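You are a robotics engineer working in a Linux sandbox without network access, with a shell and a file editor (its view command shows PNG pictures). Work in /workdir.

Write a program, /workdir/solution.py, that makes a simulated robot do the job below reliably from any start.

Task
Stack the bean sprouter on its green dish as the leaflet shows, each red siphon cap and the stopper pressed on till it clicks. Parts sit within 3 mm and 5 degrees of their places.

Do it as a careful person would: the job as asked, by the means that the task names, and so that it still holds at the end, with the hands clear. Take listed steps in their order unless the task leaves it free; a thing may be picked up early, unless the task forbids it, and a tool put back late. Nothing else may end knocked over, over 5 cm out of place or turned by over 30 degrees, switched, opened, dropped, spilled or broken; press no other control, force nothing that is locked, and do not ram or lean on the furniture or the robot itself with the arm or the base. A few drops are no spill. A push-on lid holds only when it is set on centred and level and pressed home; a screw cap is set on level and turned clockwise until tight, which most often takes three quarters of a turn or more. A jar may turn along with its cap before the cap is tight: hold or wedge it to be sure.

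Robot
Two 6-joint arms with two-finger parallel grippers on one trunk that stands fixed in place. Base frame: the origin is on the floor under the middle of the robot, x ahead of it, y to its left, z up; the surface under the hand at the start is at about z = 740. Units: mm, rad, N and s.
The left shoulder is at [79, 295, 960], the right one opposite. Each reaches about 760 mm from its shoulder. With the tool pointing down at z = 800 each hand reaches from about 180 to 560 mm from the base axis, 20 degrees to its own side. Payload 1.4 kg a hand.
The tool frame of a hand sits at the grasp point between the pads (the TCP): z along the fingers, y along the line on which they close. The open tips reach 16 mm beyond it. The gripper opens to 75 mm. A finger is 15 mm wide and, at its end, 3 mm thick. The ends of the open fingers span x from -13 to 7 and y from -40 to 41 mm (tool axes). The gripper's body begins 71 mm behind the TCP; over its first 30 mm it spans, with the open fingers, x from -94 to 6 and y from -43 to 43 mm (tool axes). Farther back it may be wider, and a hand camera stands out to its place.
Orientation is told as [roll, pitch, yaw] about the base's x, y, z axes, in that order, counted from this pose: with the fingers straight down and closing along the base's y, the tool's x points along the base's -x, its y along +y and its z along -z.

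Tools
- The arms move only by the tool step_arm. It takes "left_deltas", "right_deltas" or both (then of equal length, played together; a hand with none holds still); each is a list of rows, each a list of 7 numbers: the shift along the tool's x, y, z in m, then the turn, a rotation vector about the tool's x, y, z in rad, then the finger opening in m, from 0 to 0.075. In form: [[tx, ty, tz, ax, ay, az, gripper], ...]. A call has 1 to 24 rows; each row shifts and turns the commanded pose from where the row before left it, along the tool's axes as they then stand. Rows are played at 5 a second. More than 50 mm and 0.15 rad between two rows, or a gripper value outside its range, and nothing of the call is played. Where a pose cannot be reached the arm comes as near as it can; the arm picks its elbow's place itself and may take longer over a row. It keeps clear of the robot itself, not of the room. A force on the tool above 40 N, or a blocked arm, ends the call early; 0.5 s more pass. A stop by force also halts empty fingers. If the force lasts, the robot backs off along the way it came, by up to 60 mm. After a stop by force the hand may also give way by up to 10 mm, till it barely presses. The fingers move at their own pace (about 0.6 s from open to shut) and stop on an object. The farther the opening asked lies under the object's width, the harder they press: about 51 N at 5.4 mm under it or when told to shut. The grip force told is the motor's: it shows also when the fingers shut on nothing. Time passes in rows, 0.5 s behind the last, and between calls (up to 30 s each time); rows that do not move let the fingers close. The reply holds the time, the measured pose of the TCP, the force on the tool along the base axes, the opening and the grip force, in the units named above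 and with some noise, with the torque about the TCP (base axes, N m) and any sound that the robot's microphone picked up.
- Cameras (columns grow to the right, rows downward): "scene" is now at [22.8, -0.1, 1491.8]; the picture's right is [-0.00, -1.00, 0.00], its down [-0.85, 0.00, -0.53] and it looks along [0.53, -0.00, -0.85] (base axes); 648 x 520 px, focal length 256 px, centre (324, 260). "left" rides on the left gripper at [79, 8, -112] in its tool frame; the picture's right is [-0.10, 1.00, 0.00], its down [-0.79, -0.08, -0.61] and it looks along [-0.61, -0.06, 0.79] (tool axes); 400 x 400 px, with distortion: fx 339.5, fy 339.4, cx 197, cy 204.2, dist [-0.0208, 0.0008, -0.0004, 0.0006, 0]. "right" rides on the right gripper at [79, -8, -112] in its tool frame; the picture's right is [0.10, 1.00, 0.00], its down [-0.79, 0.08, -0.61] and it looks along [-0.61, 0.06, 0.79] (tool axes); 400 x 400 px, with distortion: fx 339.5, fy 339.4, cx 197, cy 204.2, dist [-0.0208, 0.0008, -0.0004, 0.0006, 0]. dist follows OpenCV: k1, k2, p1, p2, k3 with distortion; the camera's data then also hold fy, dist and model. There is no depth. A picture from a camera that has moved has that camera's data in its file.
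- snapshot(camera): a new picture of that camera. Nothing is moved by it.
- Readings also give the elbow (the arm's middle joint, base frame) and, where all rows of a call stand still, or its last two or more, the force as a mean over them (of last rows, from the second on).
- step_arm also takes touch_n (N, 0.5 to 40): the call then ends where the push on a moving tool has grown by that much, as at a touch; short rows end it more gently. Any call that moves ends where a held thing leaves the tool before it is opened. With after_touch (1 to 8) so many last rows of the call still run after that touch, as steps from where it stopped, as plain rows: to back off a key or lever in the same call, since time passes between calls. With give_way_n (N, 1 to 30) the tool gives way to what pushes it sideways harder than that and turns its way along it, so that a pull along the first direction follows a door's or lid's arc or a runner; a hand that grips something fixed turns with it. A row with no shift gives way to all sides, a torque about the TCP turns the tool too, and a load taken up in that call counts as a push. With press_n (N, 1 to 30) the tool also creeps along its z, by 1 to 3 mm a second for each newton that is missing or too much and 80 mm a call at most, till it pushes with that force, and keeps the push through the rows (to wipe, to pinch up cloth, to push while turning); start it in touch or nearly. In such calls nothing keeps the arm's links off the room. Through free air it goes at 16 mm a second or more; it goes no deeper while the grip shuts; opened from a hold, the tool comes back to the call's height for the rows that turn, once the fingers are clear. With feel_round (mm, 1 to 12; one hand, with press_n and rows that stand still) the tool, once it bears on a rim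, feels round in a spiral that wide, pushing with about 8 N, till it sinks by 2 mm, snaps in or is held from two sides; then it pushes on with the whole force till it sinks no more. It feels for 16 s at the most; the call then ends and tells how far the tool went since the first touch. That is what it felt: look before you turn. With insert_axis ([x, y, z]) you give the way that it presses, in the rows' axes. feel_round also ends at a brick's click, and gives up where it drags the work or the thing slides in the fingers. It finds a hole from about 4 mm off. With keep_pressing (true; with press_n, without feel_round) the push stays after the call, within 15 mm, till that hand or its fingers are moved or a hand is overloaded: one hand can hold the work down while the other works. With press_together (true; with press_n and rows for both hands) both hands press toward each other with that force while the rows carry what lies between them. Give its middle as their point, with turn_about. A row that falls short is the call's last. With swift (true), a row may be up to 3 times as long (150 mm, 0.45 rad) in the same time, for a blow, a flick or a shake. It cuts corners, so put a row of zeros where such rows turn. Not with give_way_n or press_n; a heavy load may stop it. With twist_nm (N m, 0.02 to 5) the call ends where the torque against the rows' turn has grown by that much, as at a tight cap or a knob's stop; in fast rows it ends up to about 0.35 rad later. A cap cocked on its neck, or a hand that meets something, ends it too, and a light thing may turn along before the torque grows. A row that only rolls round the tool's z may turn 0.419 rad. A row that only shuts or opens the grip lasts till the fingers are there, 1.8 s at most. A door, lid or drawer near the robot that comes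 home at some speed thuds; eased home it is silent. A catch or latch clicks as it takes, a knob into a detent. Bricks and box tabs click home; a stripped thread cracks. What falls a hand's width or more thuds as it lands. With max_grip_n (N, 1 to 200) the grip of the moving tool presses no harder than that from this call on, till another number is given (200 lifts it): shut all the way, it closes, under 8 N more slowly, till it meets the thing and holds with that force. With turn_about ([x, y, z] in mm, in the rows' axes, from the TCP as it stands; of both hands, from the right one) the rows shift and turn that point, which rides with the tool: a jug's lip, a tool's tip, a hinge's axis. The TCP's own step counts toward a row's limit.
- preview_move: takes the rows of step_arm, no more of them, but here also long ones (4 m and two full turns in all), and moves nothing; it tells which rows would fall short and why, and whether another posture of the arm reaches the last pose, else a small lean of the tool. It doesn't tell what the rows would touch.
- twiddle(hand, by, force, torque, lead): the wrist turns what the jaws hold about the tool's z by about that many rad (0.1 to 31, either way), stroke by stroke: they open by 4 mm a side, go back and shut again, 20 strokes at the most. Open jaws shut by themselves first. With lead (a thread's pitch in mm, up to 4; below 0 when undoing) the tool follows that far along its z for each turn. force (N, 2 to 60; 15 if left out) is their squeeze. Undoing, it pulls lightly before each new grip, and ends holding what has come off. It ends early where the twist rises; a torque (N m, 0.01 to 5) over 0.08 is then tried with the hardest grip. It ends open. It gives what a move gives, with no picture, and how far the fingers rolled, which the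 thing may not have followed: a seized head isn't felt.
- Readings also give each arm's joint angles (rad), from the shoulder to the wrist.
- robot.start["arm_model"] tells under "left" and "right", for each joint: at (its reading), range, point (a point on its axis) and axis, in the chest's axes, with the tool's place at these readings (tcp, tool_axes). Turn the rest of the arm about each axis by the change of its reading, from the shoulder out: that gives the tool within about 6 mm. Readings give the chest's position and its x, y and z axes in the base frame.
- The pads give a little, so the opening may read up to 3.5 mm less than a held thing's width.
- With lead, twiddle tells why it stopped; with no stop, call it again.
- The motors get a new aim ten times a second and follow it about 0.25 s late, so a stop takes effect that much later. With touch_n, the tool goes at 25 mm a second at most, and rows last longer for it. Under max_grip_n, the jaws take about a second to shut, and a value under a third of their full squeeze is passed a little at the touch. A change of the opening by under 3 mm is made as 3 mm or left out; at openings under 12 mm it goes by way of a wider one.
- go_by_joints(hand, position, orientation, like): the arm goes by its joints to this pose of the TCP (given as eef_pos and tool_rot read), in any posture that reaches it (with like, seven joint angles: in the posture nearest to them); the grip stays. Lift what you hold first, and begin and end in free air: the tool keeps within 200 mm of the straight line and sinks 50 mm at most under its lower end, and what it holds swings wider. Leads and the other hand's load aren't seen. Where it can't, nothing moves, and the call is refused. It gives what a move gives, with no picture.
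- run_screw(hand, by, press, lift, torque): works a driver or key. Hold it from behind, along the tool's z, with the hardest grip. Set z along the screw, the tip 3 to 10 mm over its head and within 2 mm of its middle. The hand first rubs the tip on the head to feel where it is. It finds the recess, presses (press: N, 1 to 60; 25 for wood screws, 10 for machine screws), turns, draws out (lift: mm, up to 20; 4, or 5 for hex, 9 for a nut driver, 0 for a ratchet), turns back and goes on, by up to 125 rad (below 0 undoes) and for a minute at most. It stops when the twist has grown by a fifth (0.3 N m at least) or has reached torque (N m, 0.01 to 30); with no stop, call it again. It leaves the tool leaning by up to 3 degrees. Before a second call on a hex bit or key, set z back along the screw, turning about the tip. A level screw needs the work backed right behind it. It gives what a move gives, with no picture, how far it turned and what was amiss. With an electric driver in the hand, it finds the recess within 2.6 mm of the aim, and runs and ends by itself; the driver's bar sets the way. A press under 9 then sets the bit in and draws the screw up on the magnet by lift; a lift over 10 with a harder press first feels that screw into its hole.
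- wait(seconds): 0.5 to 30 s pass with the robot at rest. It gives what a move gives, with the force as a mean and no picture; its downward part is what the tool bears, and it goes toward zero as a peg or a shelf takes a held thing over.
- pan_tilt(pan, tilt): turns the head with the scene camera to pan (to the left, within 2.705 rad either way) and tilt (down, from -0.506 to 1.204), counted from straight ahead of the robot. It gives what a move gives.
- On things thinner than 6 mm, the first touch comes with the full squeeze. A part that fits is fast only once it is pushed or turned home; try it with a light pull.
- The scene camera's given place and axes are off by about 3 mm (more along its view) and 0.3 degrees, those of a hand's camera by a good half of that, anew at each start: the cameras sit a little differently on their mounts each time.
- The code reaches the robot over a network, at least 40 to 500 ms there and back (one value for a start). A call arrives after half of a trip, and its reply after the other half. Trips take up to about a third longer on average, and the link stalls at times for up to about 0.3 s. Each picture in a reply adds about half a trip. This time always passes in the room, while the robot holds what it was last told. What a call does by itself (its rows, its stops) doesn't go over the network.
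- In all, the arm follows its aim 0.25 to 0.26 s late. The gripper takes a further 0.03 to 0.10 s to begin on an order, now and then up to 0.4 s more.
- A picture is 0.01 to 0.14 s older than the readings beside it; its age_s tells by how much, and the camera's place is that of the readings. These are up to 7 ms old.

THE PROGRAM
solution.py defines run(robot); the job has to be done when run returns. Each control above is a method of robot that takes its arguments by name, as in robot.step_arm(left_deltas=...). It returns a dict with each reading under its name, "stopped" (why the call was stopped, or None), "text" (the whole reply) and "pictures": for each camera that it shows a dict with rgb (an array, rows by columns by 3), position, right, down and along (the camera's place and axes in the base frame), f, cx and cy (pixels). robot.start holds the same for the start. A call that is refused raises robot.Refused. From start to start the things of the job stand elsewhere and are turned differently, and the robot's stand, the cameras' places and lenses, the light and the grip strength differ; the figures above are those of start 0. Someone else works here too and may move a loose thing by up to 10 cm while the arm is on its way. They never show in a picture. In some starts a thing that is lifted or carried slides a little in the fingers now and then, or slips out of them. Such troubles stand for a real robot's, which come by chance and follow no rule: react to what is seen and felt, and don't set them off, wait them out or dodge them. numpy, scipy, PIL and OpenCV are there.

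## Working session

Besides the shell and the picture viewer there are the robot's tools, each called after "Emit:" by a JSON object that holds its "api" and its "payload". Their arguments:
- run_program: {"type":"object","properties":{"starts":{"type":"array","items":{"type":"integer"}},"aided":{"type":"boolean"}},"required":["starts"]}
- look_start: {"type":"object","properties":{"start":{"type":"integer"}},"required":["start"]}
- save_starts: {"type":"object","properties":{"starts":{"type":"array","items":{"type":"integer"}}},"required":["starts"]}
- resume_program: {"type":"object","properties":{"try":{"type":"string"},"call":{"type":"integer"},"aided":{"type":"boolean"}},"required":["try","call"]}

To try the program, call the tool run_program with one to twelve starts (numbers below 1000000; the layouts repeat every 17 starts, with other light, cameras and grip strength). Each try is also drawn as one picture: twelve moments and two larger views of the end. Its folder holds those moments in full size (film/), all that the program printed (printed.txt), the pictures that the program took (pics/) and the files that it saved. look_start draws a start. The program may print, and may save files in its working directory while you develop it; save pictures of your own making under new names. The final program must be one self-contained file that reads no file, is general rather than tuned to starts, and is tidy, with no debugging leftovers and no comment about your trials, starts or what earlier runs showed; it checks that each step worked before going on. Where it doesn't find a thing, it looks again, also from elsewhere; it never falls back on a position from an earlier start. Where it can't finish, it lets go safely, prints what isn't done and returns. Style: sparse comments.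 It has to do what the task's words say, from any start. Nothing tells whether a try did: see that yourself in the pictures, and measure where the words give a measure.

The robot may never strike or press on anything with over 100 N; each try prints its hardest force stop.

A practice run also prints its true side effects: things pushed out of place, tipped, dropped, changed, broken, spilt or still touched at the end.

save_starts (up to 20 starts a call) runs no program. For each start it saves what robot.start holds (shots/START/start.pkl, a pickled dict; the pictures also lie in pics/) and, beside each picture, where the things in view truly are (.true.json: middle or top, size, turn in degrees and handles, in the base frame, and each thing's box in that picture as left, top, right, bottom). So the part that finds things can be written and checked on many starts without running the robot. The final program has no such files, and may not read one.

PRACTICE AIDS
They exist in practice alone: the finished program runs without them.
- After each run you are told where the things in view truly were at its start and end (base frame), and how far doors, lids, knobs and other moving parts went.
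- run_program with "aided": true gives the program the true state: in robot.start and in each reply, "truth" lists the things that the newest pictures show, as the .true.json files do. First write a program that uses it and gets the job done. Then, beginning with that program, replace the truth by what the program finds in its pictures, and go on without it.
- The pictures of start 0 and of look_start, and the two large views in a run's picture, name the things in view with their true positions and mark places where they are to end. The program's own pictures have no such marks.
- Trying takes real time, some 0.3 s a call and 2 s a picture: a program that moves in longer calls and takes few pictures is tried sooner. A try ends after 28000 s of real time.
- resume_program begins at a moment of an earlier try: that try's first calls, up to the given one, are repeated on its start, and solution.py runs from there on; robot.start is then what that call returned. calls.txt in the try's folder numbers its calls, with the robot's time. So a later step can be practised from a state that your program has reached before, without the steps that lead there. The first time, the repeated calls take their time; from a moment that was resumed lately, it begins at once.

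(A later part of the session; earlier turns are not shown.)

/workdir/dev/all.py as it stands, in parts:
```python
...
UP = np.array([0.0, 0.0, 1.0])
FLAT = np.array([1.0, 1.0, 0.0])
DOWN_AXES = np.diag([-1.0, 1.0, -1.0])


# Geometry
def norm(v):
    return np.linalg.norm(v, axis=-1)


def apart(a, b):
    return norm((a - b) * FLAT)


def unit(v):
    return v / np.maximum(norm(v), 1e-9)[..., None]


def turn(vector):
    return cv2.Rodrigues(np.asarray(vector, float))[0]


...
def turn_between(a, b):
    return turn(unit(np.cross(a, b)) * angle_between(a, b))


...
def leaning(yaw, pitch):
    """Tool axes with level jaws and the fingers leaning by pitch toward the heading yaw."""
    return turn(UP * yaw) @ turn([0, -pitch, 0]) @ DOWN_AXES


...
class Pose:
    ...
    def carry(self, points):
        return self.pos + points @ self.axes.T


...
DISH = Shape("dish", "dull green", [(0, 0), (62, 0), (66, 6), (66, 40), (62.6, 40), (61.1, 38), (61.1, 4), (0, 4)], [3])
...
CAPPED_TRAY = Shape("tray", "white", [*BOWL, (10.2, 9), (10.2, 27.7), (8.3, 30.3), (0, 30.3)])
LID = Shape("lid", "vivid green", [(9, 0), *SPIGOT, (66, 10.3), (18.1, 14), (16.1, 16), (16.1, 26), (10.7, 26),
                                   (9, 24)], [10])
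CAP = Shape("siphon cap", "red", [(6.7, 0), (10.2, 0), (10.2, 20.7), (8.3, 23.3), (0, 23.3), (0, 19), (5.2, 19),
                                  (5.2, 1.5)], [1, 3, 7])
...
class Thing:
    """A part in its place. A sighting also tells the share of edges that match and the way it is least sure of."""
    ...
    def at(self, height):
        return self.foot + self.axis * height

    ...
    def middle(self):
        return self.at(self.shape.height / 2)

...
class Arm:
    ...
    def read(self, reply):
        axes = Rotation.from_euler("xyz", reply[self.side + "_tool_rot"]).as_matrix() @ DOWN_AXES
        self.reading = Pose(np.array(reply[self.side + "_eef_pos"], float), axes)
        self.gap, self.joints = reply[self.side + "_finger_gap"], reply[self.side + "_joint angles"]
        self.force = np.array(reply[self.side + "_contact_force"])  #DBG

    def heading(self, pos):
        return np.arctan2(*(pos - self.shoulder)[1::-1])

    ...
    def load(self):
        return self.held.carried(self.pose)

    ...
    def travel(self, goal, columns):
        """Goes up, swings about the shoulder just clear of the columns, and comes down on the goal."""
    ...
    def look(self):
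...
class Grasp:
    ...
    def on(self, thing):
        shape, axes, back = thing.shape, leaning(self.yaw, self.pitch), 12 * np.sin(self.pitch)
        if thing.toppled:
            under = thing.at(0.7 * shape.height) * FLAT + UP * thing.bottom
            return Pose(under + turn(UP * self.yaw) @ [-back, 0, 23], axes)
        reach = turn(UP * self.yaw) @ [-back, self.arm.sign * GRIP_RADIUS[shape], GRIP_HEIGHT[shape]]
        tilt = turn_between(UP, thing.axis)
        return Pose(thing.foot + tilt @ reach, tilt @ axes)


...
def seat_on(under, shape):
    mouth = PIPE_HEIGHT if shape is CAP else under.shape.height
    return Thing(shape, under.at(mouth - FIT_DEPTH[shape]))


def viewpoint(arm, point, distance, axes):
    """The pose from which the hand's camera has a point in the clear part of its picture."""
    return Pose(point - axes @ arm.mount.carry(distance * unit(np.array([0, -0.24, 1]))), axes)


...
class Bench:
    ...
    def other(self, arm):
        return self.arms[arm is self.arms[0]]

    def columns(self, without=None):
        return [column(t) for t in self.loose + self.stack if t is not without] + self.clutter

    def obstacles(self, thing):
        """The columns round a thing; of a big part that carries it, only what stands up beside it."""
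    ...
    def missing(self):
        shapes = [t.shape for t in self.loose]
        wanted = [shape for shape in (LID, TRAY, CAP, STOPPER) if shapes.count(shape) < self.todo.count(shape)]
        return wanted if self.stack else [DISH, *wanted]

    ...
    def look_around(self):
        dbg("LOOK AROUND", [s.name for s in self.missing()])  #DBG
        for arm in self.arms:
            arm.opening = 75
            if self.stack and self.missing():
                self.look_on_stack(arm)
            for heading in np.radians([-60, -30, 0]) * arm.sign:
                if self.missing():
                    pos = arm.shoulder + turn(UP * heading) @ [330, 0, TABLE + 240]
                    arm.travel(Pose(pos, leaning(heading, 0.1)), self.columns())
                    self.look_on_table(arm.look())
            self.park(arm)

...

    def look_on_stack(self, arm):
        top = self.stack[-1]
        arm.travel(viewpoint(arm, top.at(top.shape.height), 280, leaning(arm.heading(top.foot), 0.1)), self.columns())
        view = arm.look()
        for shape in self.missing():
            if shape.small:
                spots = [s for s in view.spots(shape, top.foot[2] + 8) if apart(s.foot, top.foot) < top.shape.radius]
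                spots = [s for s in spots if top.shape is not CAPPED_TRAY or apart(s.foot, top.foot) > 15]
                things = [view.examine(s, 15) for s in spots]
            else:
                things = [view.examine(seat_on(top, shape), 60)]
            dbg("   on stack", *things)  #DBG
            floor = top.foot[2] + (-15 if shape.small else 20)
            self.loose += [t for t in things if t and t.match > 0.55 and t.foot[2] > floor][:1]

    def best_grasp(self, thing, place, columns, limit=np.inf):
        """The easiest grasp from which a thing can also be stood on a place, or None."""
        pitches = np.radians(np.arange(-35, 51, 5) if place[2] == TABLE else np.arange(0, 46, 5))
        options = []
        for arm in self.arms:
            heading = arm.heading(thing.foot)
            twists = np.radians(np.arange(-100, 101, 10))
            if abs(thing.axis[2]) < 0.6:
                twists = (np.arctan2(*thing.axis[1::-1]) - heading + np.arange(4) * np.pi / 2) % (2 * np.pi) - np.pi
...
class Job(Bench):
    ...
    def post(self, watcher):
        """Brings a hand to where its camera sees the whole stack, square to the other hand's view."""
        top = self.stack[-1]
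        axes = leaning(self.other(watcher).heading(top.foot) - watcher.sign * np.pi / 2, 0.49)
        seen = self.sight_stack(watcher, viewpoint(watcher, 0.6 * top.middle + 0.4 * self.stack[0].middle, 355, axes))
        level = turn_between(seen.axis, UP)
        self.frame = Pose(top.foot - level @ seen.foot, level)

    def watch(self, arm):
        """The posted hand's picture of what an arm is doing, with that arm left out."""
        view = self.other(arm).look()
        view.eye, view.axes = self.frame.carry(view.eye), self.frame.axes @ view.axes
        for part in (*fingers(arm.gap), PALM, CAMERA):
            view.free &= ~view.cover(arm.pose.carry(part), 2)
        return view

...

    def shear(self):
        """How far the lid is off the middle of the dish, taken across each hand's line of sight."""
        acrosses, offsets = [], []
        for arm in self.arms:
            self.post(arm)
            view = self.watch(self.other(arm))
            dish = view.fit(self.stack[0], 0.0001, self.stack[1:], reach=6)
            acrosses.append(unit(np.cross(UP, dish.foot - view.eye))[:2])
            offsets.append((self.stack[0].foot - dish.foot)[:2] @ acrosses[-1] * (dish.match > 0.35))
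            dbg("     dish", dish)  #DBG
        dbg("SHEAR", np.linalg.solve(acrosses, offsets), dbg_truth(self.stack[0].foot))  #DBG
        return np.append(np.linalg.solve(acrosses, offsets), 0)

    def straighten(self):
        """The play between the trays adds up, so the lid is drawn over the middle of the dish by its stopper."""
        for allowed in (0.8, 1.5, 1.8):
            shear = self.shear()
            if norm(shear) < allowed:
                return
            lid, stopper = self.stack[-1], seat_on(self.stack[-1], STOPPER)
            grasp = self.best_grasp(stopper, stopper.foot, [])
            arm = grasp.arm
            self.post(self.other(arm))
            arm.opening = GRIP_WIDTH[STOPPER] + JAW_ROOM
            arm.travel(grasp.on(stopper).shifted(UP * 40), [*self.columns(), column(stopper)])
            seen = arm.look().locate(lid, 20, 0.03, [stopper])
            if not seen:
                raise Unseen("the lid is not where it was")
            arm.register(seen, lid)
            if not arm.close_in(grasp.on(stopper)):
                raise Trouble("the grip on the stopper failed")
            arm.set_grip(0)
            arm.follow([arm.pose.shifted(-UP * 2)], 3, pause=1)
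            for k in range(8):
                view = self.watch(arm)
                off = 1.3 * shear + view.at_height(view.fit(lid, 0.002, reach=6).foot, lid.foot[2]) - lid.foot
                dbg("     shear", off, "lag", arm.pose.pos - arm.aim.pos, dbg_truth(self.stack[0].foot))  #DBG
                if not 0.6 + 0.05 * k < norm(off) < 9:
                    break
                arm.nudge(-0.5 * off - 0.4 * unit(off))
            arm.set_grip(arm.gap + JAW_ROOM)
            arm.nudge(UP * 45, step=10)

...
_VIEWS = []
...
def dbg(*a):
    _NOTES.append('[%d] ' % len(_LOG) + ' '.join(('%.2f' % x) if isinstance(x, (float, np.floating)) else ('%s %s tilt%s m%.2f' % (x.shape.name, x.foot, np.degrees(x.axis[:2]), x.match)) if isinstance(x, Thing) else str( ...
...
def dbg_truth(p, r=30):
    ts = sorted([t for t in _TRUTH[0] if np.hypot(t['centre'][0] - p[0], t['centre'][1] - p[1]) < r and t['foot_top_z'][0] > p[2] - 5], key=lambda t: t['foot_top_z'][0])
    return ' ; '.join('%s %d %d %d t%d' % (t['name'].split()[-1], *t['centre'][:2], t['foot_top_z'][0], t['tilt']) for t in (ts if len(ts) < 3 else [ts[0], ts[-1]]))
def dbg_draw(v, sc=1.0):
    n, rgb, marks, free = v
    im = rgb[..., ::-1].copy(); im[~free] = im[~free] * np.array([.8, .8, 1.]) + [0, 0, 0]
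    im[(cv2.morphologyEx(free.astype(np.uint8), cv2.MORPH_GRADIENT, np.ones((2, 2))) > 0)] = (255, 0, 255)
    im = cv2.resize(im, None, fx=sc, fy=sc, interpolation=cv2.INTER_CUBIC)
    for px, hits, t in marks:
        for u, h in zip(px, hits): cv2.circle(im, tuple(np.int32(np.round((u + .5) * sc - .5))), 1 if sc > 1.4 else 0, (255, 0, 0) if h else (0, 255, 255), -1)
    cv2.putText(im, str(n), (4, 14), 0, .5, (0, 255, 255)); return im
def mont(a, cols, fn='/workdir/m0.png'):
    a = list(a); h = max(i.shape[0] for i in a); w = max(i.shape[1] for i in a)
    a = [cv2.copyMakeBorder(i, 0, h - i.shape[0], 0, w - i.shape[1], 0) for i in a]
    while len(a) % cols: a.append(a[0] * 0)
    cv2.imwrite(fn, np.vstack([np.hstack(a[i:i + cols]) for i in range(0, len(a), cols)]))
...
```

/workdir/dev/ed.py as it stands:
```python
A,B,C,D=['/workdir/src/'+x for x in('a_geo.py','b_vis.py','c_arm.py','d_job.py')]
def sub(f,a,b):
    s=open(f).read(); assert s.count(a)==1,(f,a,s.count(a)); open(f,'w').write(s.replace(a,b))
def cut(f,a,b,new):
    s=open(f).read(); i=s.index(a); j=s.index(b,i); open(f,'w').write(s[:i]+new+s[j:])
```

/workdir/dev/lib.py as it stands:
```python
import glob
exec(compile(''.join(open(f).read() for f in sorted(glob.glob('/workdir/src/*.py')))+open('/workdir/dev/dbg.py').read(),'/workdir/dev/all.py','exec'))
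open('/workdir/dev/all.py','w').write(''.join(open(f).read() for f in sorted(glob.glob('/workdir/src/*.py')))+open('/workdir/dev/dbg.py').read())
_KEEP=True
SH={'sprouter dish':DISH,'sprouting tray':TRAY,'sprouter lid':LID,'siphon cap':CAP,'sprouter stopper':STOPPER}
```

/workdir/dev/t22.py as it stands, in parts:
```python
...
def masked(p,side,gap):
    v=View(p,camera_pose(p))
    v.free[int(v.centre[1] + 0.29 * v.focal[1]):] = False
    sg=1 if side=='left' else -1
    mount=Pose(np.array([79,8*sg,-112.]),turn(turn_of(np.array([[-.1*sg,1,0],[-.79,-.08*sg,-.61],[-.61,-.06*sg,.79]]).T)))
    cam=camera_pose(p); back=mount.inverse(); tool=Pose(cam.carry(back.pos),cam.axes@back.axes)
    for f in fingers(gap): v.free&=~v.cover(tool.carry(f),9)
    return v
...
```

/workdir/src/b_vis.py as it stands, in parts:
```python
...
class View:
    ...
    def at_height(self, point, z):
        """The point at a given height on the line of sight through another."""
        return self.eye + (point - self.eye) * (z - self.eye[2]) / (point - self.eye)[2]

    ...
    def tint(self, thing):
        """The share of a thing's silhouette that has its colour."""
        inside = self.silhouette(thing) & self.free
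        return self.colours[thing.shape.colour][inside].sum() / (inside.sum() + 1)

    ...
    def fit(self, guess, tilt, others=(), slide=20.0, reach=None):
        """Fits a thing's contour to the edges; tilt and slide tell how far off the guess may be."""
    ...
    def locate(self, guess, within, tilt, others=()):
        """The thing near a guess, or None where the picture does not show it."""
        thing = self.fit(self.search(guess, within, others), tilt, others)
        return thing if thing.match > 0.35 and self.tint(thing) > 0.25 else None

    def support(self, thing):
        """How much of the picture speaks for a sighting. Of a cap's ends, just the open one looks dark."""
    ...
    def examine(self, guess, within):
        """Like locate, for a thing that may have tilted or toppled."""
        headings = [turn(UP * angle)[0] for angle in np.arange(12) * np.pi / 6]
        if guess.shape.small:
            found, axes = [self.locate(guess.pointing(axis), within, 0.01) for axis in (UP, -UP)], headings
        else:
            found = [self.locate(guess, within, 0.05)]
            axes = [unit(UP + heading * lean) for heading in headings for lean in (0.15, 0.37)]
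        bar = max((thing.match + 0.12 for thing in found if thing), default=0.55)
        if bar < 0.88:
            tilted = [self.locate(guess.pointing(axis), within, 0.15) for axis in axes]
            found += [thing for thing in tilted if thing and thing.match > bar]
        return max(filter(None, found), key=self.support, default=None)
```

```bash
cd /workdir/dev && cat t12.py | head -30; cat > t28.py <<'E'
from lib import *
import lib,pickle,time,sys
lib._KEEP=False
start,LOG=pickle.load(open('/workdir/runs/024_start91/log.pkl','rb'))
class R: pass
r=R(); r.start=start; job=Job(r)
site=np.array([460.,0,740])
for n in (2,4):
    job.stack=[Thing(DISH,site)]+[Thing(CAPPED_TRAY if k<3 else LID,site+UP*(33.2+37.2*k)) for k in range(n)]
    print('levels',n); print('    '+' '.join('%4d'%a for a in range(0,181,20)))
    for rad in (78,84,90,100,115,130,160):
        row=[]
        for a in range(0,181,20):
            t=Thing(CAP,site+turn(UP*np.radians(a))[:,0]*rad); job.loose=[t]
            g=job.best_grasp(t,site+UP*(37*n),job.obstacles(t))
            if g: row.append('%4.1f'%g.cost)
            else:
                g=job.best_grasp(t,np.array([420,220,740.]),job.obstacles(t)); row.append('  m ' if g else '  - ')
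        print('%3d'%rad,*row)
E
time python3 t28.py
```

```text
from lib import *
import lib,pickle,time
st=pickle.load(open('../shots/0/start.pkl','rb'))
class R:
    start=st
    def snapshot(s,camera): return {'pictures':{'scene':s.pic}}
for d in sorted(glob.glob('/workdir/runs/00[89]*')):
    e=[e for e in pickle.load(open(d+'/log.pkl','rb')) if e['kind']=='scene'][0]
    r=R(); r.pic=e['pic']; j=Job(r); j.park=lambda *a:None
    t0=time.time(); j.survey(); t1=time.time(); out=[]; d0=j.stack[0].foot
    for i in range(8):
        site,way=j.choose_site()
        t=way and next((Thing(way[0].shape,p) for p in j.spare_places(way[0],site)),None)
        if t:
            out.append('%s->%s'%(way[0].foot[:2].round(),t.foot[:2])); j.loose.remove(way[0]); j.loose.append(t)
        elif norm(site-j.stack[0].foot)>1: j.stack=[Thing(DISH,site)]
        else: break
    t2=time.time(); o2=[]
    for sh in ORDER:
        seat=seat_on(j.stack[-1],sh); G={t:j.best_grasp(t,seat.foot,j.obstacles(t)) for t in j.loose if t.shape is sh}
        if not any(G.values()): o2.append('FAIL'); break
        t=min((t for t in G if G[t]),key=lambda t:G[t].cost); g=G[t]; j.loose.remove(t)
        o2.append('%s%d/%d:%.1f'%(g.arm.side[0],round(np.degrees(g.yaw-g.arm.heading(t.foot))),round(np.degrees(g.pitch)),g.cost))
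        if not sh.small: j.stack.append(seat)
    print(d[-2:],'%.1f %.1f %.1f'%(t1-t0,t2-t1,time.time()-t2),len(j.clutter),d0[:2].round(),site[:2].round(),len(out),' '.join(o2))
levels 2
       0   20   40   60   80  100  120  140  160  180
 78   -    -    -    m    m    m    m    m    m    m 
 84   -    -    -    m    m    m    m    m    m    m 
 90   -    -    m    m  13.4 11.7 11.6 12.2 10.7 12.9
100   -  13.7 13.9 10.3  7.5  6.4  5.8  5.9  5.5  6.6
115   m   9.8  6.2  5.8  5.3  4.4  3.9  3.6  3.7  4.9
130 12.4  4.7  2.6  2.1  2.1  2.1  2.2  1.8  2.0  2.4
160  6.3  3.0  1.1  0.5  0.5  0.4  0.6  0.4  0.4  0.4
levels 4
       0   20   40   60   80  100  120  140  160  180
 78   -    -    -    -    -    -    -    -    -    - 
 84   -    -    -    -    m    m    m    m    m    m 
 90   -    -    -    m    m    m    m    m    m    m 
100   -    -    -  16.1 10.7  9.2  8.3  9.0  8.0 10.0
115   -    -    m   7.1  6.2  5.5  4.3  4.7  4.4  5.6
130 16.4  7.6  6.0  5.7  4.2  3.3  2.7  2.5  2.6  5.1
160  7.1  3.0  1.1  1.1  1.0  1.0  1.0  0.9  1.0  1.0
real	1m37.660s
user	1m37.462s
sys	0m0.230s
```

Emit:
{"api": "run_program", "payload": {"starts": [96,98,100,101,102], "aided": true}}

```text
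start 96: the program ran to its end; ended at 908 s after 493 calls; force stops 0; side effects: none; picture: runs/026_start96/film.png
truly, at the start (base frame, mm): sprouter dish middle [577.0, -44.0, 760.0], turned 87.0 degrees; sprouting tray middle [423.0, 158.0, 762.0], turned -65.0 degrees; sprouting tray middle [617.0, 203.0, 762.0], turned 96.0 degrees; sprouting tray middle [642.0, -232.0, 762.0], turned 8.0 degrees; sprouter lid middle [383.0, -271.0, 753.0], turned -155.0 degrees; siphon cap middle [393.0, -58.0, 751.0], turned 103.0 degrees; siphon cap middle [319.0, -41.0, 751.0], turned -16.0 degrees; siphon cap middle [400.0, 22.0, 751.0], turned 48.0 degrees; sprouter stopper middle [533.0, -227.0, 752.0], turned -67.0 degrees; lemon cone middle [360.0, -560.0, 765.0], turned -90.0 degrees; lime cone middle [360.0, -650.0, 757.0], turned -90.0 degrees; squeezer strainer middle [390.0, -450.0, 754.0], turned -90.0 degrees; squeezer jug middle [480.0, -570.0, 774.0], turned -90.0 degrees; squeezer cover middle [580.0, -460.0, 777.0], turned -90.0 degrees
truly, at the end (base frame, mm): sprouter dish middle [464.0, -8.0, 760.0], turned 101.0 degrees; sprouting tray middle [463.0, -8.0, 795.0], turned -68.0 degrees; sprouting tray middle [462.0, -8.0, 832.0], turned 60.0 degrees; sprouting tray middle [463.0, -8.0, 869.0], turned 68.0 degrees; sprouter lid middle [464.0, -7.0, 897.0], turned -125.0 degrees; sprouter stopper middle [464.0, -7.0, 912.0], turned -39.0 degrees; lemon cone middle [360.0, -560.0, 765.0], turned -90.0 degrees; squeezer strainer middle [390.0, -450.0, 754.0], turned -90.0 degrees; lime cone middle [360.0, -650.0, 757.0], turned -90.0 degrees; squeezer jug middle [480.0, -570.0, 774.0], turned -90.0 degrees; squeezer cover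 middle [580.0, -460.0, 777.0], turned -90.0 degrees
[74] test drop; [191] test drop; [379] test drop

start 98: the program ran to its end; ended at 917 s after 489 calls; force stops 0; side effects: none; picture: runs/026_start98/film.png
truly, at the start (base frame, mm): sprouter dish middle [481.0, 45.0, 760.0], turned -91.0 degrees; sprouting tray middle [375.0, 243.0, 762.0], turned -87.0 degrees; sprouting tray middle [563.0, 257.0, 762.0], turned -71.0 degrees; sprouting tray middle [574.0, -180.0, 762.0], turned -177.0 degrees; sprouter lid middle [368.0, -157.0, 753.0], turned -161.0 degrees; siphon cap middle [268.0, 27.0, 751.0], turned 149.0 degrees; siphon cap middle [619.0, 96.0, 751.0], turned -31.0 degrees; siphon cap middle [316.0, 139.0, 751.0], turned 77.0 degrees; sprouter stopper middle [586.0, -18.0, 752.0], turned 117.0 degrees; squeezer strainer middle [340.0, -350.0, 754.0], turned -90.0 degrees; squeezer cover middle [530.0, -360.0, 777.0], turned -90.0 degrees; lemon cone middle [310.0, -460.0, 765.0], turned -90.0 degrees; squeezer jug middle [430.0, -470.0, 774.0], turned -90.0 degrees
truly, at the end (base frame, mm): sprouter dish middle [419.0, 0.0, 760.0], turned -90.0 degrees; sprouting tray middle [417.0, 1.0, 795.0], turned -108.0 degrees; sprouting tray middle [416.0, 1.0, 832.0], turned -91.0 degrees; sprouting tray middle [417.0, 0.0, 869.0], turned -149.0 degrees; sprouter lid middle [418.0, 1.0, 897.0], turned -123.0 degrees; sprouter stopper middle [418.0, 1.0, 912.0], turned 108.0 degrees; lemon cone middle [310.0, -460.0, 765.0], turned -90.0 degrees; lime cone middle [310.0, -550.0, 757.0], turned -90.0 degrees; squeezer jug middle [430.0, -470.0, 774.0], turned -90.0 degrees; squeezer strainer middle [340.0, -350.0,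 754.0], turned -90.0 degrees; squeezer cover middle [530.0, -360.0, 777.0], turned -90.0 degrees
[59] the tray is not where it was; [76] test drop; [81] LOOK AROUND ['tray']; [183] test drop; [371] test drop

start 100: the program ran to its end; ended at 980 s after 521 calls; force stops 0; side effects: none; picture: runs/026_start100/film.png
truly, at the start (base frame, mm): sprouter dish middle [541.0, -96.0, 760.0], turned -176.0 degrees; sprouting tray middle [438.0, 152.0, 762.0], turned 179.0 degrees; sprouting tray middle [621.0, 137.0, 762.0], turned 96.0 degrees; sprouting tray middle [658.0, -318.0, 762.0], turned -60.0 degrees; sprouter lid middle [452.0, -349.0, 753.0], turned 102.0 degrees; siphon cap middle [405.0, -171.0, 751.0], turned 78.0 degrees; siphon cap middle [403.0, 4.0, 751.0], turned -105.0 degrees; siphon cap middle [490.0, 41.0, 751.0], turned -60.0 degrees; sprouter stopper middle [435.0, -72.0, 752.0], turned -93.0 degrees; squeezer strainer middle [440.0, -500.0, 754.0], turned -90.0 degrees
truly, at the end (base frame, mm): sprouter dish middle [424.0, -24.0, 760.0], turned -153.0 degrees; sprouting tray middle [423.0, -23.0, 795.0], turned 168.0 degrees; sprouting tray middle [422.0, -22.0, 832.0], turned 47.0 degrees; sprouting tray middle [422.0, -23.0, 869.0], turned -7.0 degrees; sprouter lid middle [422.0, -22.0, 897.0], turned 148.0 degrees; sprouter stopper middle [422.0, -22.0, 912.0], turned -42.0 degrees; squeezer strainer middle [440.0, -500.0, 754.0], turned -90.0 degrees; lemon cone middle [410.0, -610.0, 765.0], turned -90.0 degrees; lime cone middle [410.0, -700.0, 757.0], turned -90.0 degrees; squeezer jug middle [530.0, -620.0, 774.0], turned -90.0 degrees; squeezer cover middle [630.0, -510.0, 777.0], turned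 -90.0 degrees
[96] test drop; [194] test drop; [300] test drop

start 101: the program ran to its end; ended at 1299 s after 582 calls; force stops 0; side effects: none; picture: runs/026_start101/film.png
truly, at the start (base frame, mm): sprouter dish middle [517.0, 22.0, 760.0], turned -91.0 degrees; sprouting tray middle [375.0, 214.0, 762.0], turned -41.0 degrees; sprouting tray middle [627.0, 220.0, 762.0], turned -29.0 degrees; sprouting tray middle [616.0, -273.0, 762.0], turned -169.0 degrees; sprouter lid middle [409.0, -223.0, 753.0], turned 175.0 degrees; siphon cap middle [556.0, -148.0, 751.0], turned 48.0 degrees; siphon cap middle [392.0, -2.0, 751.0], turned -144.0 degrees; siphon cap middle [604.0, -99.0, 751.0], turned 70.0 degrees; sprouter stopper middle [501.0, 144.0, 752.0], turned 105.0 degrees; lemon cone middle [360.0, -510.0, 765.0], turned -90.0 degrees; squeezer strainer middle [390.0, -400.0, 754.0], turned -90.0 degrees; lime cone middle [360.0, -600.0, 757.0], turned -90.0 degrees; squeezer jug middle [480.0, -520.0, 774.0], turned -90.0 degrees; squeezer cover middle [580.0, -410.0, 777.0], turned -90.0 degrees
truly, at the end (base frame, mm): sprouter dish middle [450.0, 32.0, 760.0], turned -99.0 degrees; sprouting tray middle [449.0, 32.0, 795.0], turned -48.0 degrees; sprouting tray middle [447.0, 32.0, 832.0], turned -66.0 degrees; sprouting tray middle [448.0, 33.0, 869.0], turned -68.0 degrees; sprouter lid middle [457.0, -59.0, 805.0], turned -177.0 degrees; siphon cap middle [448.0, 33.0, 866.0], turned 92.0 degrees; sprouter stopper middle [496.0, 212.0, 752.0], turned 112.0 degrees; lemon cone middle [360.0, -510.0, 765.0], turned -90.0 degrees; squeezer strainer middle [390.0, -400.0, 754.0], turned -90.0 degrees; lime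 cone middle [360.0, -600.0, 757.0], turned -90.0 degrees; squeezer jug middle [480.0, -520.0, 774.0], turned -90.0 degrees; squeezer cover middle [580.0, -410.0, 777.0], turned -90.0 degrees
Not done: lid, stopper - no lid is in sight and in reach
[52] test drop; [326] test drop; [331] LOOK AROUND ['lid']; [351] no lid is in sight and in reach; [352] LOOK AROUND ['lid']; [372] no lid is in sight and in reach; [373] LOOK AROUND ['lid']; [393] no lid is in sight and in reach; [394] LOOK AROUND ['lid']; [414] no lid is in sight and in reach; [415] LOOK AROUND ['lid']; [435] no lid is in sight and in reach; [436] LOOK AROUND ['lid']; [456] no l

start 102: the program ran to its end; ended at 994 s after 491 calls; force stops 0; side effects: none; picture: runs/026_start102/film.png
truly, at the start (base frame, mm): sprouter dish middle [596.0, 84.0, 760.0], turned -179.0 degrees; sprouting tray middle [404.0, 274.0, 762.0], turned -109.0 degrees; sprouting tray middle [645.0, 252.0, 762.0], turned 70.0 degrees; sprouting tray middle [594.0, -196.0, 762.0], turned 13.0 degrees; sprouter lid middle [401.0, -212.0, 753.0], turned 124.0 degrees; siphon cap middle [436.0, 153.0, 751.0], turned -67.0 degrees; siphon cap middle [364.0, 121.0, 751.0], turned 53.0 degrees; siphon cap middle [503.0, -50.0, 751.0], turned 4.0 degrees; sprouter stopper middle [456.0, 87.0, 752.0], turned 174.0 degrees; squeezer strainer middle [390.0, -400.0, 754.0], turned -90.0 degrees
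truly, at the end (base frame, mm): sprouter dish middle [433.0, -42.0, 760.0], turned -159.0 degrees; sprouting tray middle [433.0, -44.0, 795.0], turned -140.0 degrees; sprouting tray middle [434.0, -44.0, 869.0], turned 31.0 degrees; sprouting tray middle [433.0, -44.0, 832.0], turned 31.0 degrees; sprouter lid middle [433.0, -43.0, 897.0], turned 143.0 degrees; sprouter stopper middle [433.0, -43.0, 912.0], turned 150.0 degrees; lemon cone middle [360.0, -510.0, 765.0], turned -90.0 degrees; lime cone middle [360.0, -600.0, 757.0], turned -90.0 degrees; squeezer strainer middle [390.0, -400.0, 754.0], turned -90.0 degrees; squeezer jug middle [480.0, -520.0, 774.0], turned -90.0 degrees; squeezer cover middle [580.0, -410.0, 777.0], turned -90.0 degrees
[7] the dish is not where it was; [159] test drop; [256] test drop; [356] test drop
```

```bash
cd /workdir/dev && cat > t29.py <<'E'
import glob,pickle,numpy as np,re,collections
np.set_printoptions(precision=2,suppress=True,linewidth=200)
S=[];E=[];F=[]
for d in sorted(glob.glob('/workdir/runs/01[89]*')+glob.glob('/workdir/runs/02[014-9]*')):
    start,LOG=pickle.load(open(d+'/log.pkl','rb')); N=open(d+'/notes.txt').read()
    ms=list(re.finditer(r'\[(\d+)\] SHEAR \[([^\]]*)\]',N))
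    for k,m in enumerate(ms):
        T=sorted([t for t in LOG[int(m[1])-1][2]['truth'] if t['name'] in('sprouter dish','sprouting tray','sprouter lid')],key=lambda t:t['centre'][2])
        if len(T)<5: continue
        c=np.array([t['centre'][:2] for t in T]); 
        if k==0: S.append(np.diff(c,axis=0))
        E.append(np.array(m[2].split(),float)-(c[-1]-c[0]))
        if k==len(ms)-1: F.append(c[1:]-c[0])
S,E,F=map(np.array,(S,E,F)); pickle.dump((S,E,F),open('play.pkl','wb'))
print(len(S),'mean step',S.mean(0).ravel(),'rms',np.sqrt((S**2).sum(2).mean(0)-1/3))
for k in range(4): print(collections.Counter(tuple(sorted(abs(s).astype(int))) for s in S[:,k]))
print('shear err mean',E.mean(0),'sd',np.sqrt(E.var(0)-1/6))
print('final mean',F.mean(0).ravel(),'rms',np.sqrt((F**2).sum(2).mean(0)-1/3)); print(np.sort(np.linalg.norm(F,axis=2),0)[-8:].T)
E
python3 t29.py
```

```text
34 mean step [-0.82  0.06 -0.91  0.06 -0.91  0.   -0.35  0.  ] rms [1.09 1.   1.08 0.89]
Counter({(np.int64(0), np.int64(1)): 19, (np.int64(1), np.int64(1)): 12, (np.int64(1), np.int64(2)): 1, (np.int64(0), np.int64(0)): 1, (np.int64(0), np.int64(2)): 1})
Counter({(np.int64(0), np.int64(1)): 20, (np.int64(1), np.int64(1)): 10, (np.int64(0), np.int64(0)): 3, (np.int64(1), np.int64(2)): 1})
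Counter({(np.int64(0), np.int64(1)): 17, (np.int64(1), np.int64(1)): 13, (np.int64(0), np.int64(2)): 2, (np.int64(0), np.int64(0)): 2})
Counter({(np.int64(0), np.int64(1)): 18, (np.int64(1), np.int64(1)): 8, (np.int64(0), np.int64(0)): 7, (np.int64(0), np.int64(2)): 1})
shear err mean [ 0.76 -0.27] sd [0.47 0.67]
final mean [-0.82  0.   -1.68 -0.06 -1.38  0.   -0.76  0.26] rms [1.15 2.11 1.92 1.47]
[[1.41 1.41 1.41 1.41 1.41 2.   2.24 2.24]
 [2.24 2.24 2.24 2.24 2.83 2.83 3.16 3.61]
 [2.24 2.24 2.83 2.83 2.83 3.   3.16 3.61]
 [2.24 2.24 2.24 2.24 2.83 2.83 2.83 3.16]]
```

```bash
cd /workdir/dev && cat > t30.py <<'E'
import glob,pickle,numpy as np,re
data=[]
for d in sorted(glob.glob('/workdir/runs/02[14-9]*')):
    start,LOG=pickle.load(open(d+'/log.pkl','rb')); N=open(d+'/notes.txt').read()
    for m in re.finditer(r'\[(\d+)\]      dish ',N):
        n,kw,r=LOG[int(m[1])-1]
        T=sorted([t for t in r['truth'] if t['name'] in('sprouter dish','sprouting tray','sprouter lid')],key=lambda t:t['centre'][2])
        if len(T)==5: data.append((d[14:],int(m[1]),kw['camera'],r['pictures'][kw['camera']],np.array([t['centre'] for t in T])))
pickle.dump(data,open('shear.pkl','wb')); print(len(data))
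E
python3 t30.py; cat > t31.py <<'E'
from t22 import *
np.set_printoptions(precision=2,suppress=True,linewidth=200)
data=pickle.load(open('/workdir/dev/shear.pkl','rb'))
R=[];sides=[];ims=[]
for d,i,side,p,st in data:
    lib._KEEP=len(ims)<6 and len(R)%11==0
    v=masked(p,side,75)
    shapes=[DISH,CAPPED_TRAY,CAPPED_TRAY,CAPPED_TRAY,LID]
    zs=740+np.array([0,33.2,70.4,107.6,144.8])
    stack=[Thing(s,np.r_[st[-1,:2],z]) for s,z in zip(shapes,zs)]
    lid=v.locate(stack[-1],35,0.05)
    level=turn_between(lid.axis,UP); fr=Pose(stack[-1].foot-level@lid.foot,level)
    v.eye,v.axes=fr.carry(v.eye),fr.axes@v.axes
    ac=unit(np.cross(UP,stack[0].foot-v.eye)); ac*=np.sign(ac[0])
    errs=[];rolls=[]
    for k,t in enumerate(stack[:-1]):
        o=[s for s in stack if s is not t]
        t0=v.fit(t,1e-4,o,reach=6)
        errs.append((t.foot-t0.foot)@ac-(st[-1]-st[k])@ac)
        keep,lib._KEEP=lib._KEEP,False
        rolls.append(v.fit(t0,0.03,o,reach=2,slide=3).axis@ac*135); lib._KEEP=keep
    if lib._KEEP: ims.append(dbg_draw(lib._VIEWS[-1],2.5)[:650,200:800])
    R.append([*errs,*rolls,lid.match]); sides.append(side)
R=np.array(R); sides=np.array(sides); pickle.dump((R,sides),open('sh2.pkl','wb'))
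for s in('left','right'): print(s,R[sides==s].mean(0),R[sides==s].std(0))
print(np.corrcoef(R.T)[0]); mont(ims,3)
E
python3 t31.py
```

```text
80
left [ 0.44 -0.19 -0.17 -0.08 -0.25 -0.04 -0.42 -0.02  0.79] [0.64 0.5  0.41 0.47 0.81 0.47 0.44 0.92 0.02]
right [ 1.02  0.14  0.    0.03 -0.24 -0.27 -0.57  0.02  0.76] [0.75 0.44 0.4  0.45 0.64 0.37 0.77 0.81 0.02]
[ 1.    0.52  0.41  0.3  -0.16 -0.22 -0.1   0.05 -0.24]
```

View /workdir/m0.png

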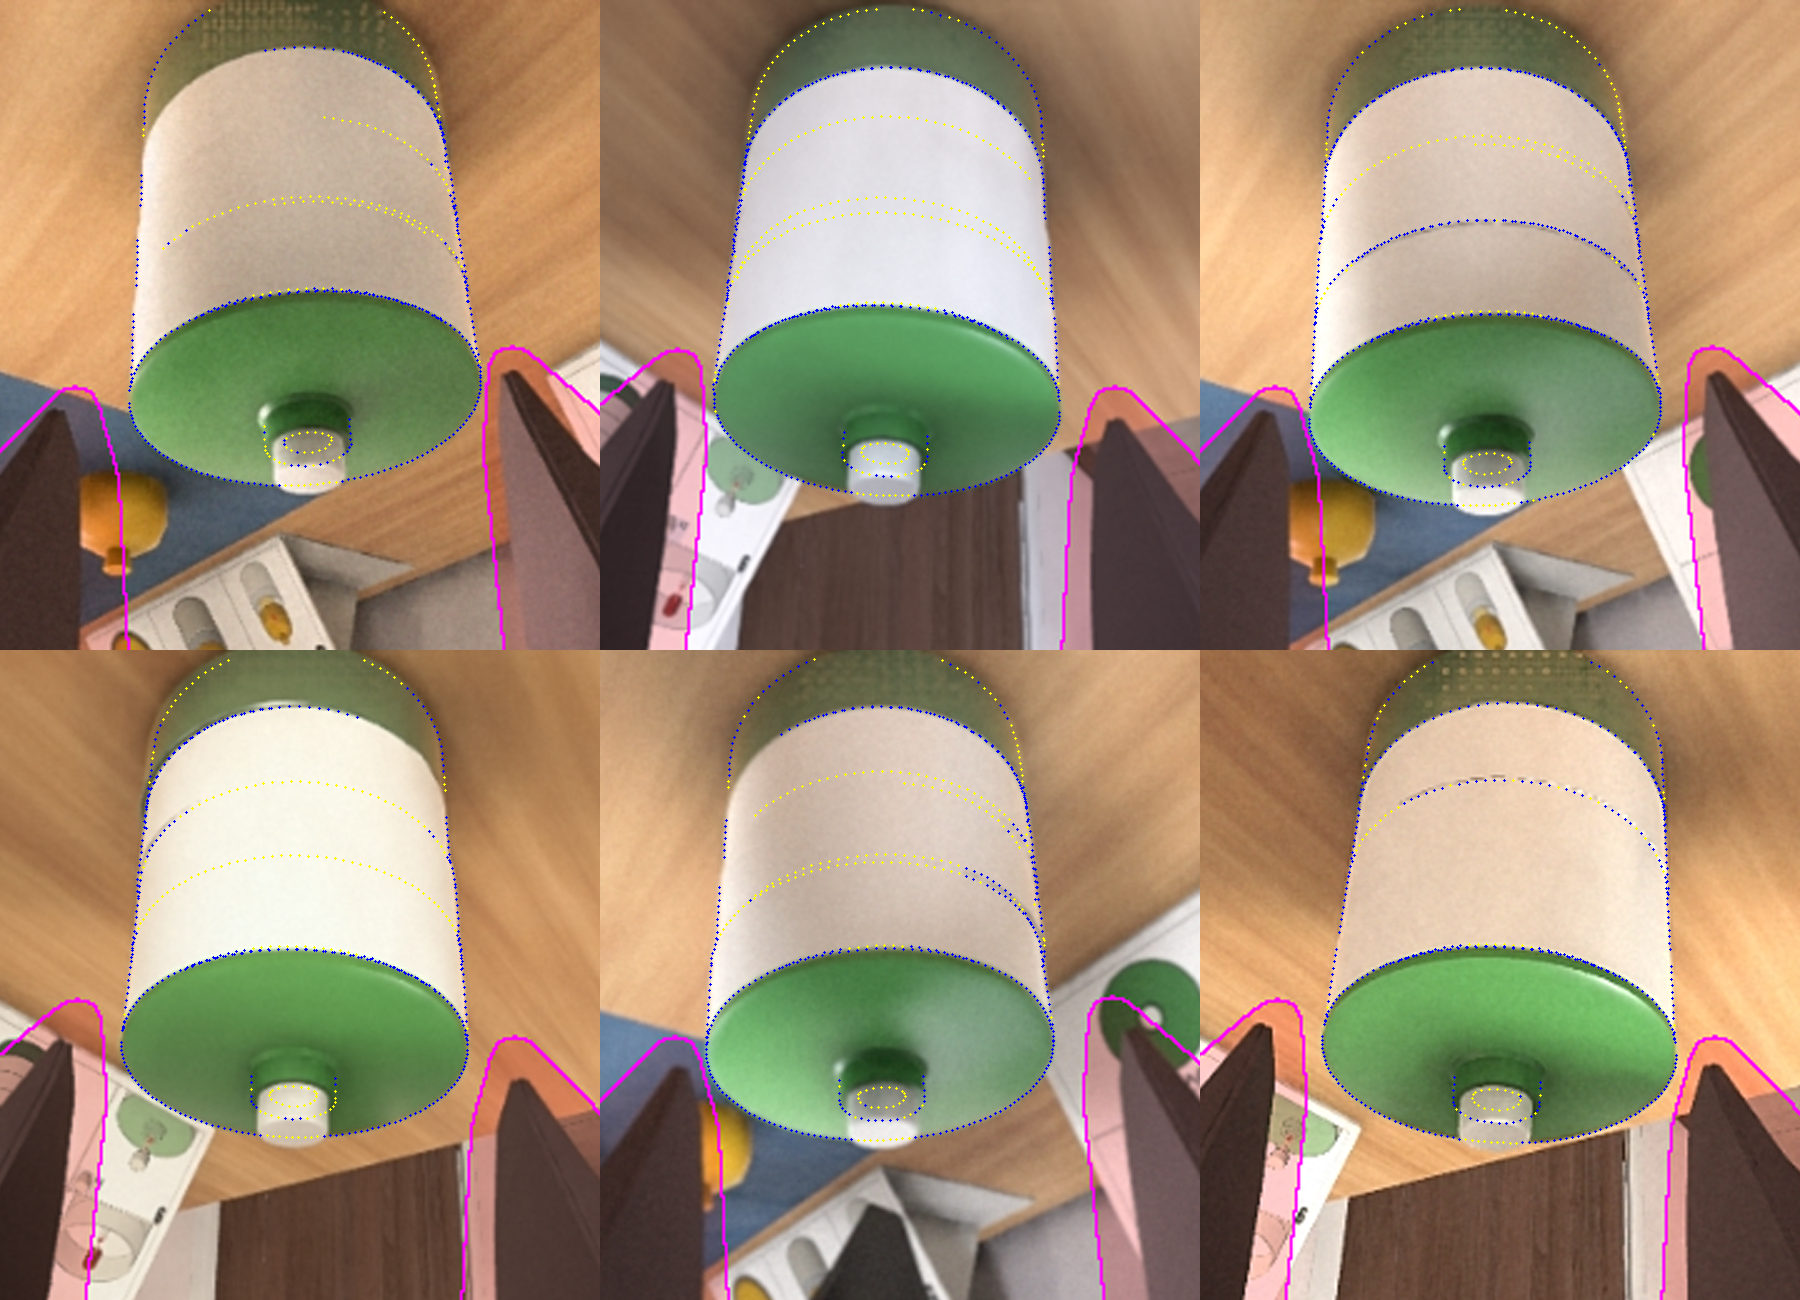

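```bash
cd /workdir && grep -E "on stack|ODD|TEST" runs/026_start101/notes.txt | head -6; cd dev; cat > t32.py <<'E'
from t22 import *
np.set_printoptions(precision=2,suppress=True,linewidth=200)
ims=[]
for run,calls in (('025_start95',(430,433,443)),('026_start101',(331,334,344))):
    start,LOG=pickle.load(open('/workdir/runs/%s/log.pkl'%run,'rb'))
    for c in calls:
        n,kw,r=LOG[c-1]; side=kw['camera']; p=r['pictures'][side]
        if side=='scene':
            ims.append(cv2.resize(p['rgb'][180:380,220:420,::-1].copy(),None,fx=2.5,fy=2.5)); site=[t for t in r['truth'] if t['name']=='sprouter dish'][0]['centre']; continue
        v=masked(p,side,75); stack=[Thing(s,np.r_[site[:2],740+z]) for s,z in zip([DISH,CAPPED_TRAY,CAPPED_TRAY,CAPPED_TRAY],[0,33.2,70.4,107.6])]
        T=[]
        for a in np.arange(12)*np.pi/6:
            out=turn(UP*a)[0]
            T.append(v.locate(Thing(LID,stack[0].at(66)+out*72,unit(out+.15*UP)),25,0.2,stack))
        T=[t for t in T if t]
        for t in T: print(c,t.middle,t.axis,t.match,v.support(t),v.tint(t))
        lib._KEEP=True
        if T: v.fit(max(T,key=v.support),0.05,stack); ims.append(dbg_draw(lib._VIEWS[-1],1.25))
        else: ims.append(cv2.resize(p['rgb'][...,::-1].copy(),None,fx=1.25,fy=1.25))
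        lib._KEEP=False
mont(ims,3)
E
python3 t32.py
```

```text
[52] TEST DROP dish [440.1   8.6 791.6] tilt[-0.2 -0.1] m0.74
[326] TEST DROP lid [448.5   5.3 918.9] tilt[-0.1 -0. ] m0.94
[331]    ODD lid [457.0, -59.0, 805.0] z734.0 t76
[334]    on stack None
[344]    on stack None
[352]    ODD lid [457.0, -59.0, 805.0] z734.0 t76
443 [505.19 -20.56 813.3 ] [ 0.63 -0.77  0.12] 0.9344262295081968 110.77868852459018 0.6239413816659414
344 [505.96  -1.87 800.51] [ 0.87 -0.48  0.13] 0.6444444444444445 31.777777777777786 0.4768059825640162
344 [462.04 -48.01 803.26] [ 0.01 -0.97  0.23] 0.8278688524590164 101.31147540983608 0.9210796785275575
344 [404.61 -13.93 803.01] [-0.85 -0.48  0.22] 0.37777777777777777 -38.86666666666667 0.3431661452445154
```

View /workdir/m0.png

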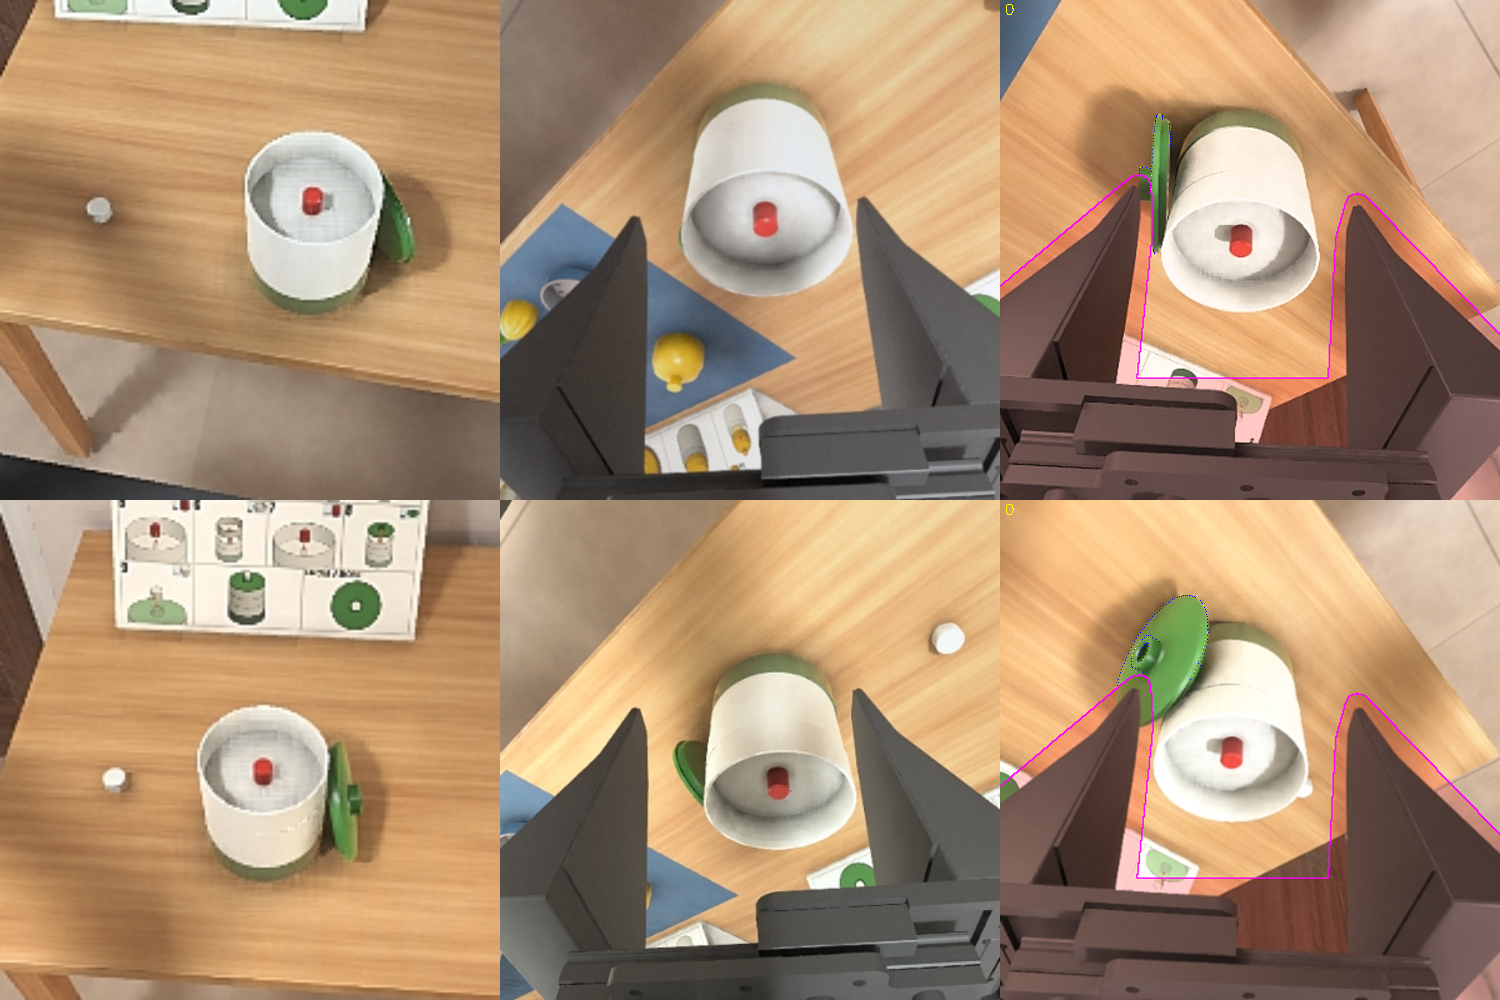

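```bash
cd /workdir && PYTHONPATH=dev python3 - <<'E'
from ed import *
sub(A,'''DOWN_AXES = np.diag([-1.0, 1.0, -1.0])
''','''DOWN_AXES = np.diag([-1.0, 1.0, -1.0])
COMPASS = np.array([[np.cos(angle), np.sin(angle), 0] for angle in np.arange(12) * np.pi / 6])
''')
sub(B,'''        headings = [turn(UP * angle)[0] for angle in np.arange(12) * np.pi / 6]
''','')
sub(B,"for axis in (UP, -UP)], headings","for axis in (UP, -UP)], COMPASS")
sub(B,"[unit(UP + heading * lean) for heading in headings for lean in (0.15, 0.37)]","unit(UP + np.vstack([0.15 * COMPASS, 0.37 * COMPASS]))")
sub(D,'''        if thing.toppled:
            under =''','''        if thing.toppled and shape.small:
            under =''')
cut(D,'''    def look_on_stack(self''','''    def best_grasp''','''    def look_at_stack(self, arm):
        """Looks for missing parts that lie in the stack, perch on it or lean against it."""
        dish, top = self.stack[0], self.stack[-1]
        arm.travel(viewpoint(arm, top.at(top.shape.height), 280, leaning(arm.heading(top.foot), 0.1)), self.columns())
        view = arm.look()
        for shape in self.missing():
            if shape.small:
                spots = [s for s in view.spots(shape, top.foot[2] + 8) if apart(s.foot, top.foot) < top.shape.radius]
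                spots = [s for s in spots if top.shape is not CAPPED_TRAY or apart(s.foot, top.foot) > 15]
                things = [view.examine(s, 15) for s in spots]
            else:
                things = [view.examine(seat_on(top, shape), 60)]
            things = [t for t in things if t and t.match > 0.55 and t.middle[2] > top.foot[2] + 35 * (not shape.small)]
            for out in COMPASS if shape is LID else []:
                thing = view.locate(Thing(LID, dish.at(LID.radius) + 72 * out, unit(out + UP / 7)), 25, 0.2, self.stack)
                things += [thing] if thing and thing.match > 0.7 else []
            dbg("   on stack", *things)  #DBG
            self.loose += sorted(things, key=view.support)[-1:]

''')
sub(D,"self.look_on_stack(arm)","self.look_at_stack(arm)")
cut(D,'''    def shear(self)''','''            lid, stopper = self.stack[-1]''','''    def shear(self):
        """How far the trays and the lid are off the lowest tray, taken across each hand's line of sight."""
        acrosses, offsets = [], []
        for arm in self.arms:
            self.post(arm)
            view = self.watch(self.other(arm))
            feet = np.array([view.fit(thing, 0.0001, [t for t in self.stack if t is not thing], reach=6).foot
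                             for thing in self.stack[1:]])
            acrosses.append(unit(np.cross(UP, feet[0] - view.eye)))
            offsets.append((feet - feet[0]) @ acrosses[-1])
        dbg("SHEAR", *(np.linalg.pinv(acrosses) @ offsets).T[:0:-1, :2], dbg_truth(self.stack[0].foot))  #DBG
        return (np.linalg.pinv(acrosses) @ offsets).T

    def straighten(self):
        """The play between the trays adds up, so the lid is drawn back over the middle by its stopper."""
        for beyond, allowed in ((1.0, 1.3), (0.0, 1.8), (0.0, 1.8), (0.0, 2.0)):
            shear = self.shear()
            if norm(shear).max() < allowed:
                return
''')
sub(D,'''                off = 1.3 * shear + view.at_height(view.fit(lid, 0.002, reach=6).foot, lid.foot[2]) - lid.foot
''','''                off = view.at_height(view.fit(lid, 0.002, reach=6).foot, lid.foot[2]) - goal
''')
sub(D,'''            grasp = self.best_grasp(stopper, stopper.foot, [])
''','''            goal = lid.foot - shear[-1] - beyond * unit(shear.sum(0))
            grasp = self.best_grasp(stopper, stopper.foot, [])
''')
E
cd dev; cat > t33.py <<'E'
from lib import *
import lib,pickle,time,sys
lib._KEEP=False
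start,LOG=pickle.load(open('/workdir/runs/024_start91/log.pkl','rb'))
class R: pass
r=R(); r.start=start; job=Job(r)
site=np.array([450.,30,740])
job.stack=[Thing(DISH,site)]+[Thing(CAPPED_TRAY,site+UP*(33.2+37.2*k)) for k in range(3)]
for a in range(0,-181,-15):
    out=turn(UP*np.radians(a))[:,0]; row=[]
    for tilt,rad in ((83,83),(76,91)):
        ax=out*np.sin(np.radians(tilt))+UP*np.cos(np.radians(tilt))
        t=Thing(LID,site+out*rad+UP*65-ax*13,ax); job.loose=[t]
        gs=[job.best_grasp(t,np.array(p),job.obstacles(t)) for p in ([400,-200,740.],[500,-200,740.],[400,200,740.])]
        g=min(filter(None,gs),key=lambda g:g.cost,default=None)
        row.append(g and '%s %s %.1f'%(g.arm.side,np.degrees([g.yaw-g.arm.heading(t.foot),g.pitch,g.spin]),g.cost))
    print(a,*row)
E
python3 t33.py
```

```text
0 None None
-15 None None
-30 None None
-45 right [12.5 45.   0. ] 43.4 right [13.4 40.   0. ] 37.2
-60 right [-2.4 30.   0. ] 40.2 right [-1.4 25.   0. ] 34.1
-75 right [-107.7    5.     0. ] 26.1 right [-106.8    0.     0. ] 20.3
-90 right [56.3  5.   0. ] 24.8 right [57.2 10.   0. ] 18.3
-105 right [39.8  0.   0. ] 27.1 right [40.5  5.   0. ] 20.2
-120 right [ 22.8 -10.    0. ] 33.9 right [23.2  0.   0. ] 23.4
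-135 right [  5.5 -10.    0. ] 35.3 right [ 5.6 -5.   0. ] 26.4
-150 left [-107.2    5.     0. ] 27.1 left [-106.2    0.     0. ] 23.8
-165 right [-29. -15.   0.] 40.0 right [-29.6 -10.    0. ] 33.2
-180 left [ 40.2 -20.    0. ] 43.9 left [ 40.9 -15.    0. ] 36.6
```

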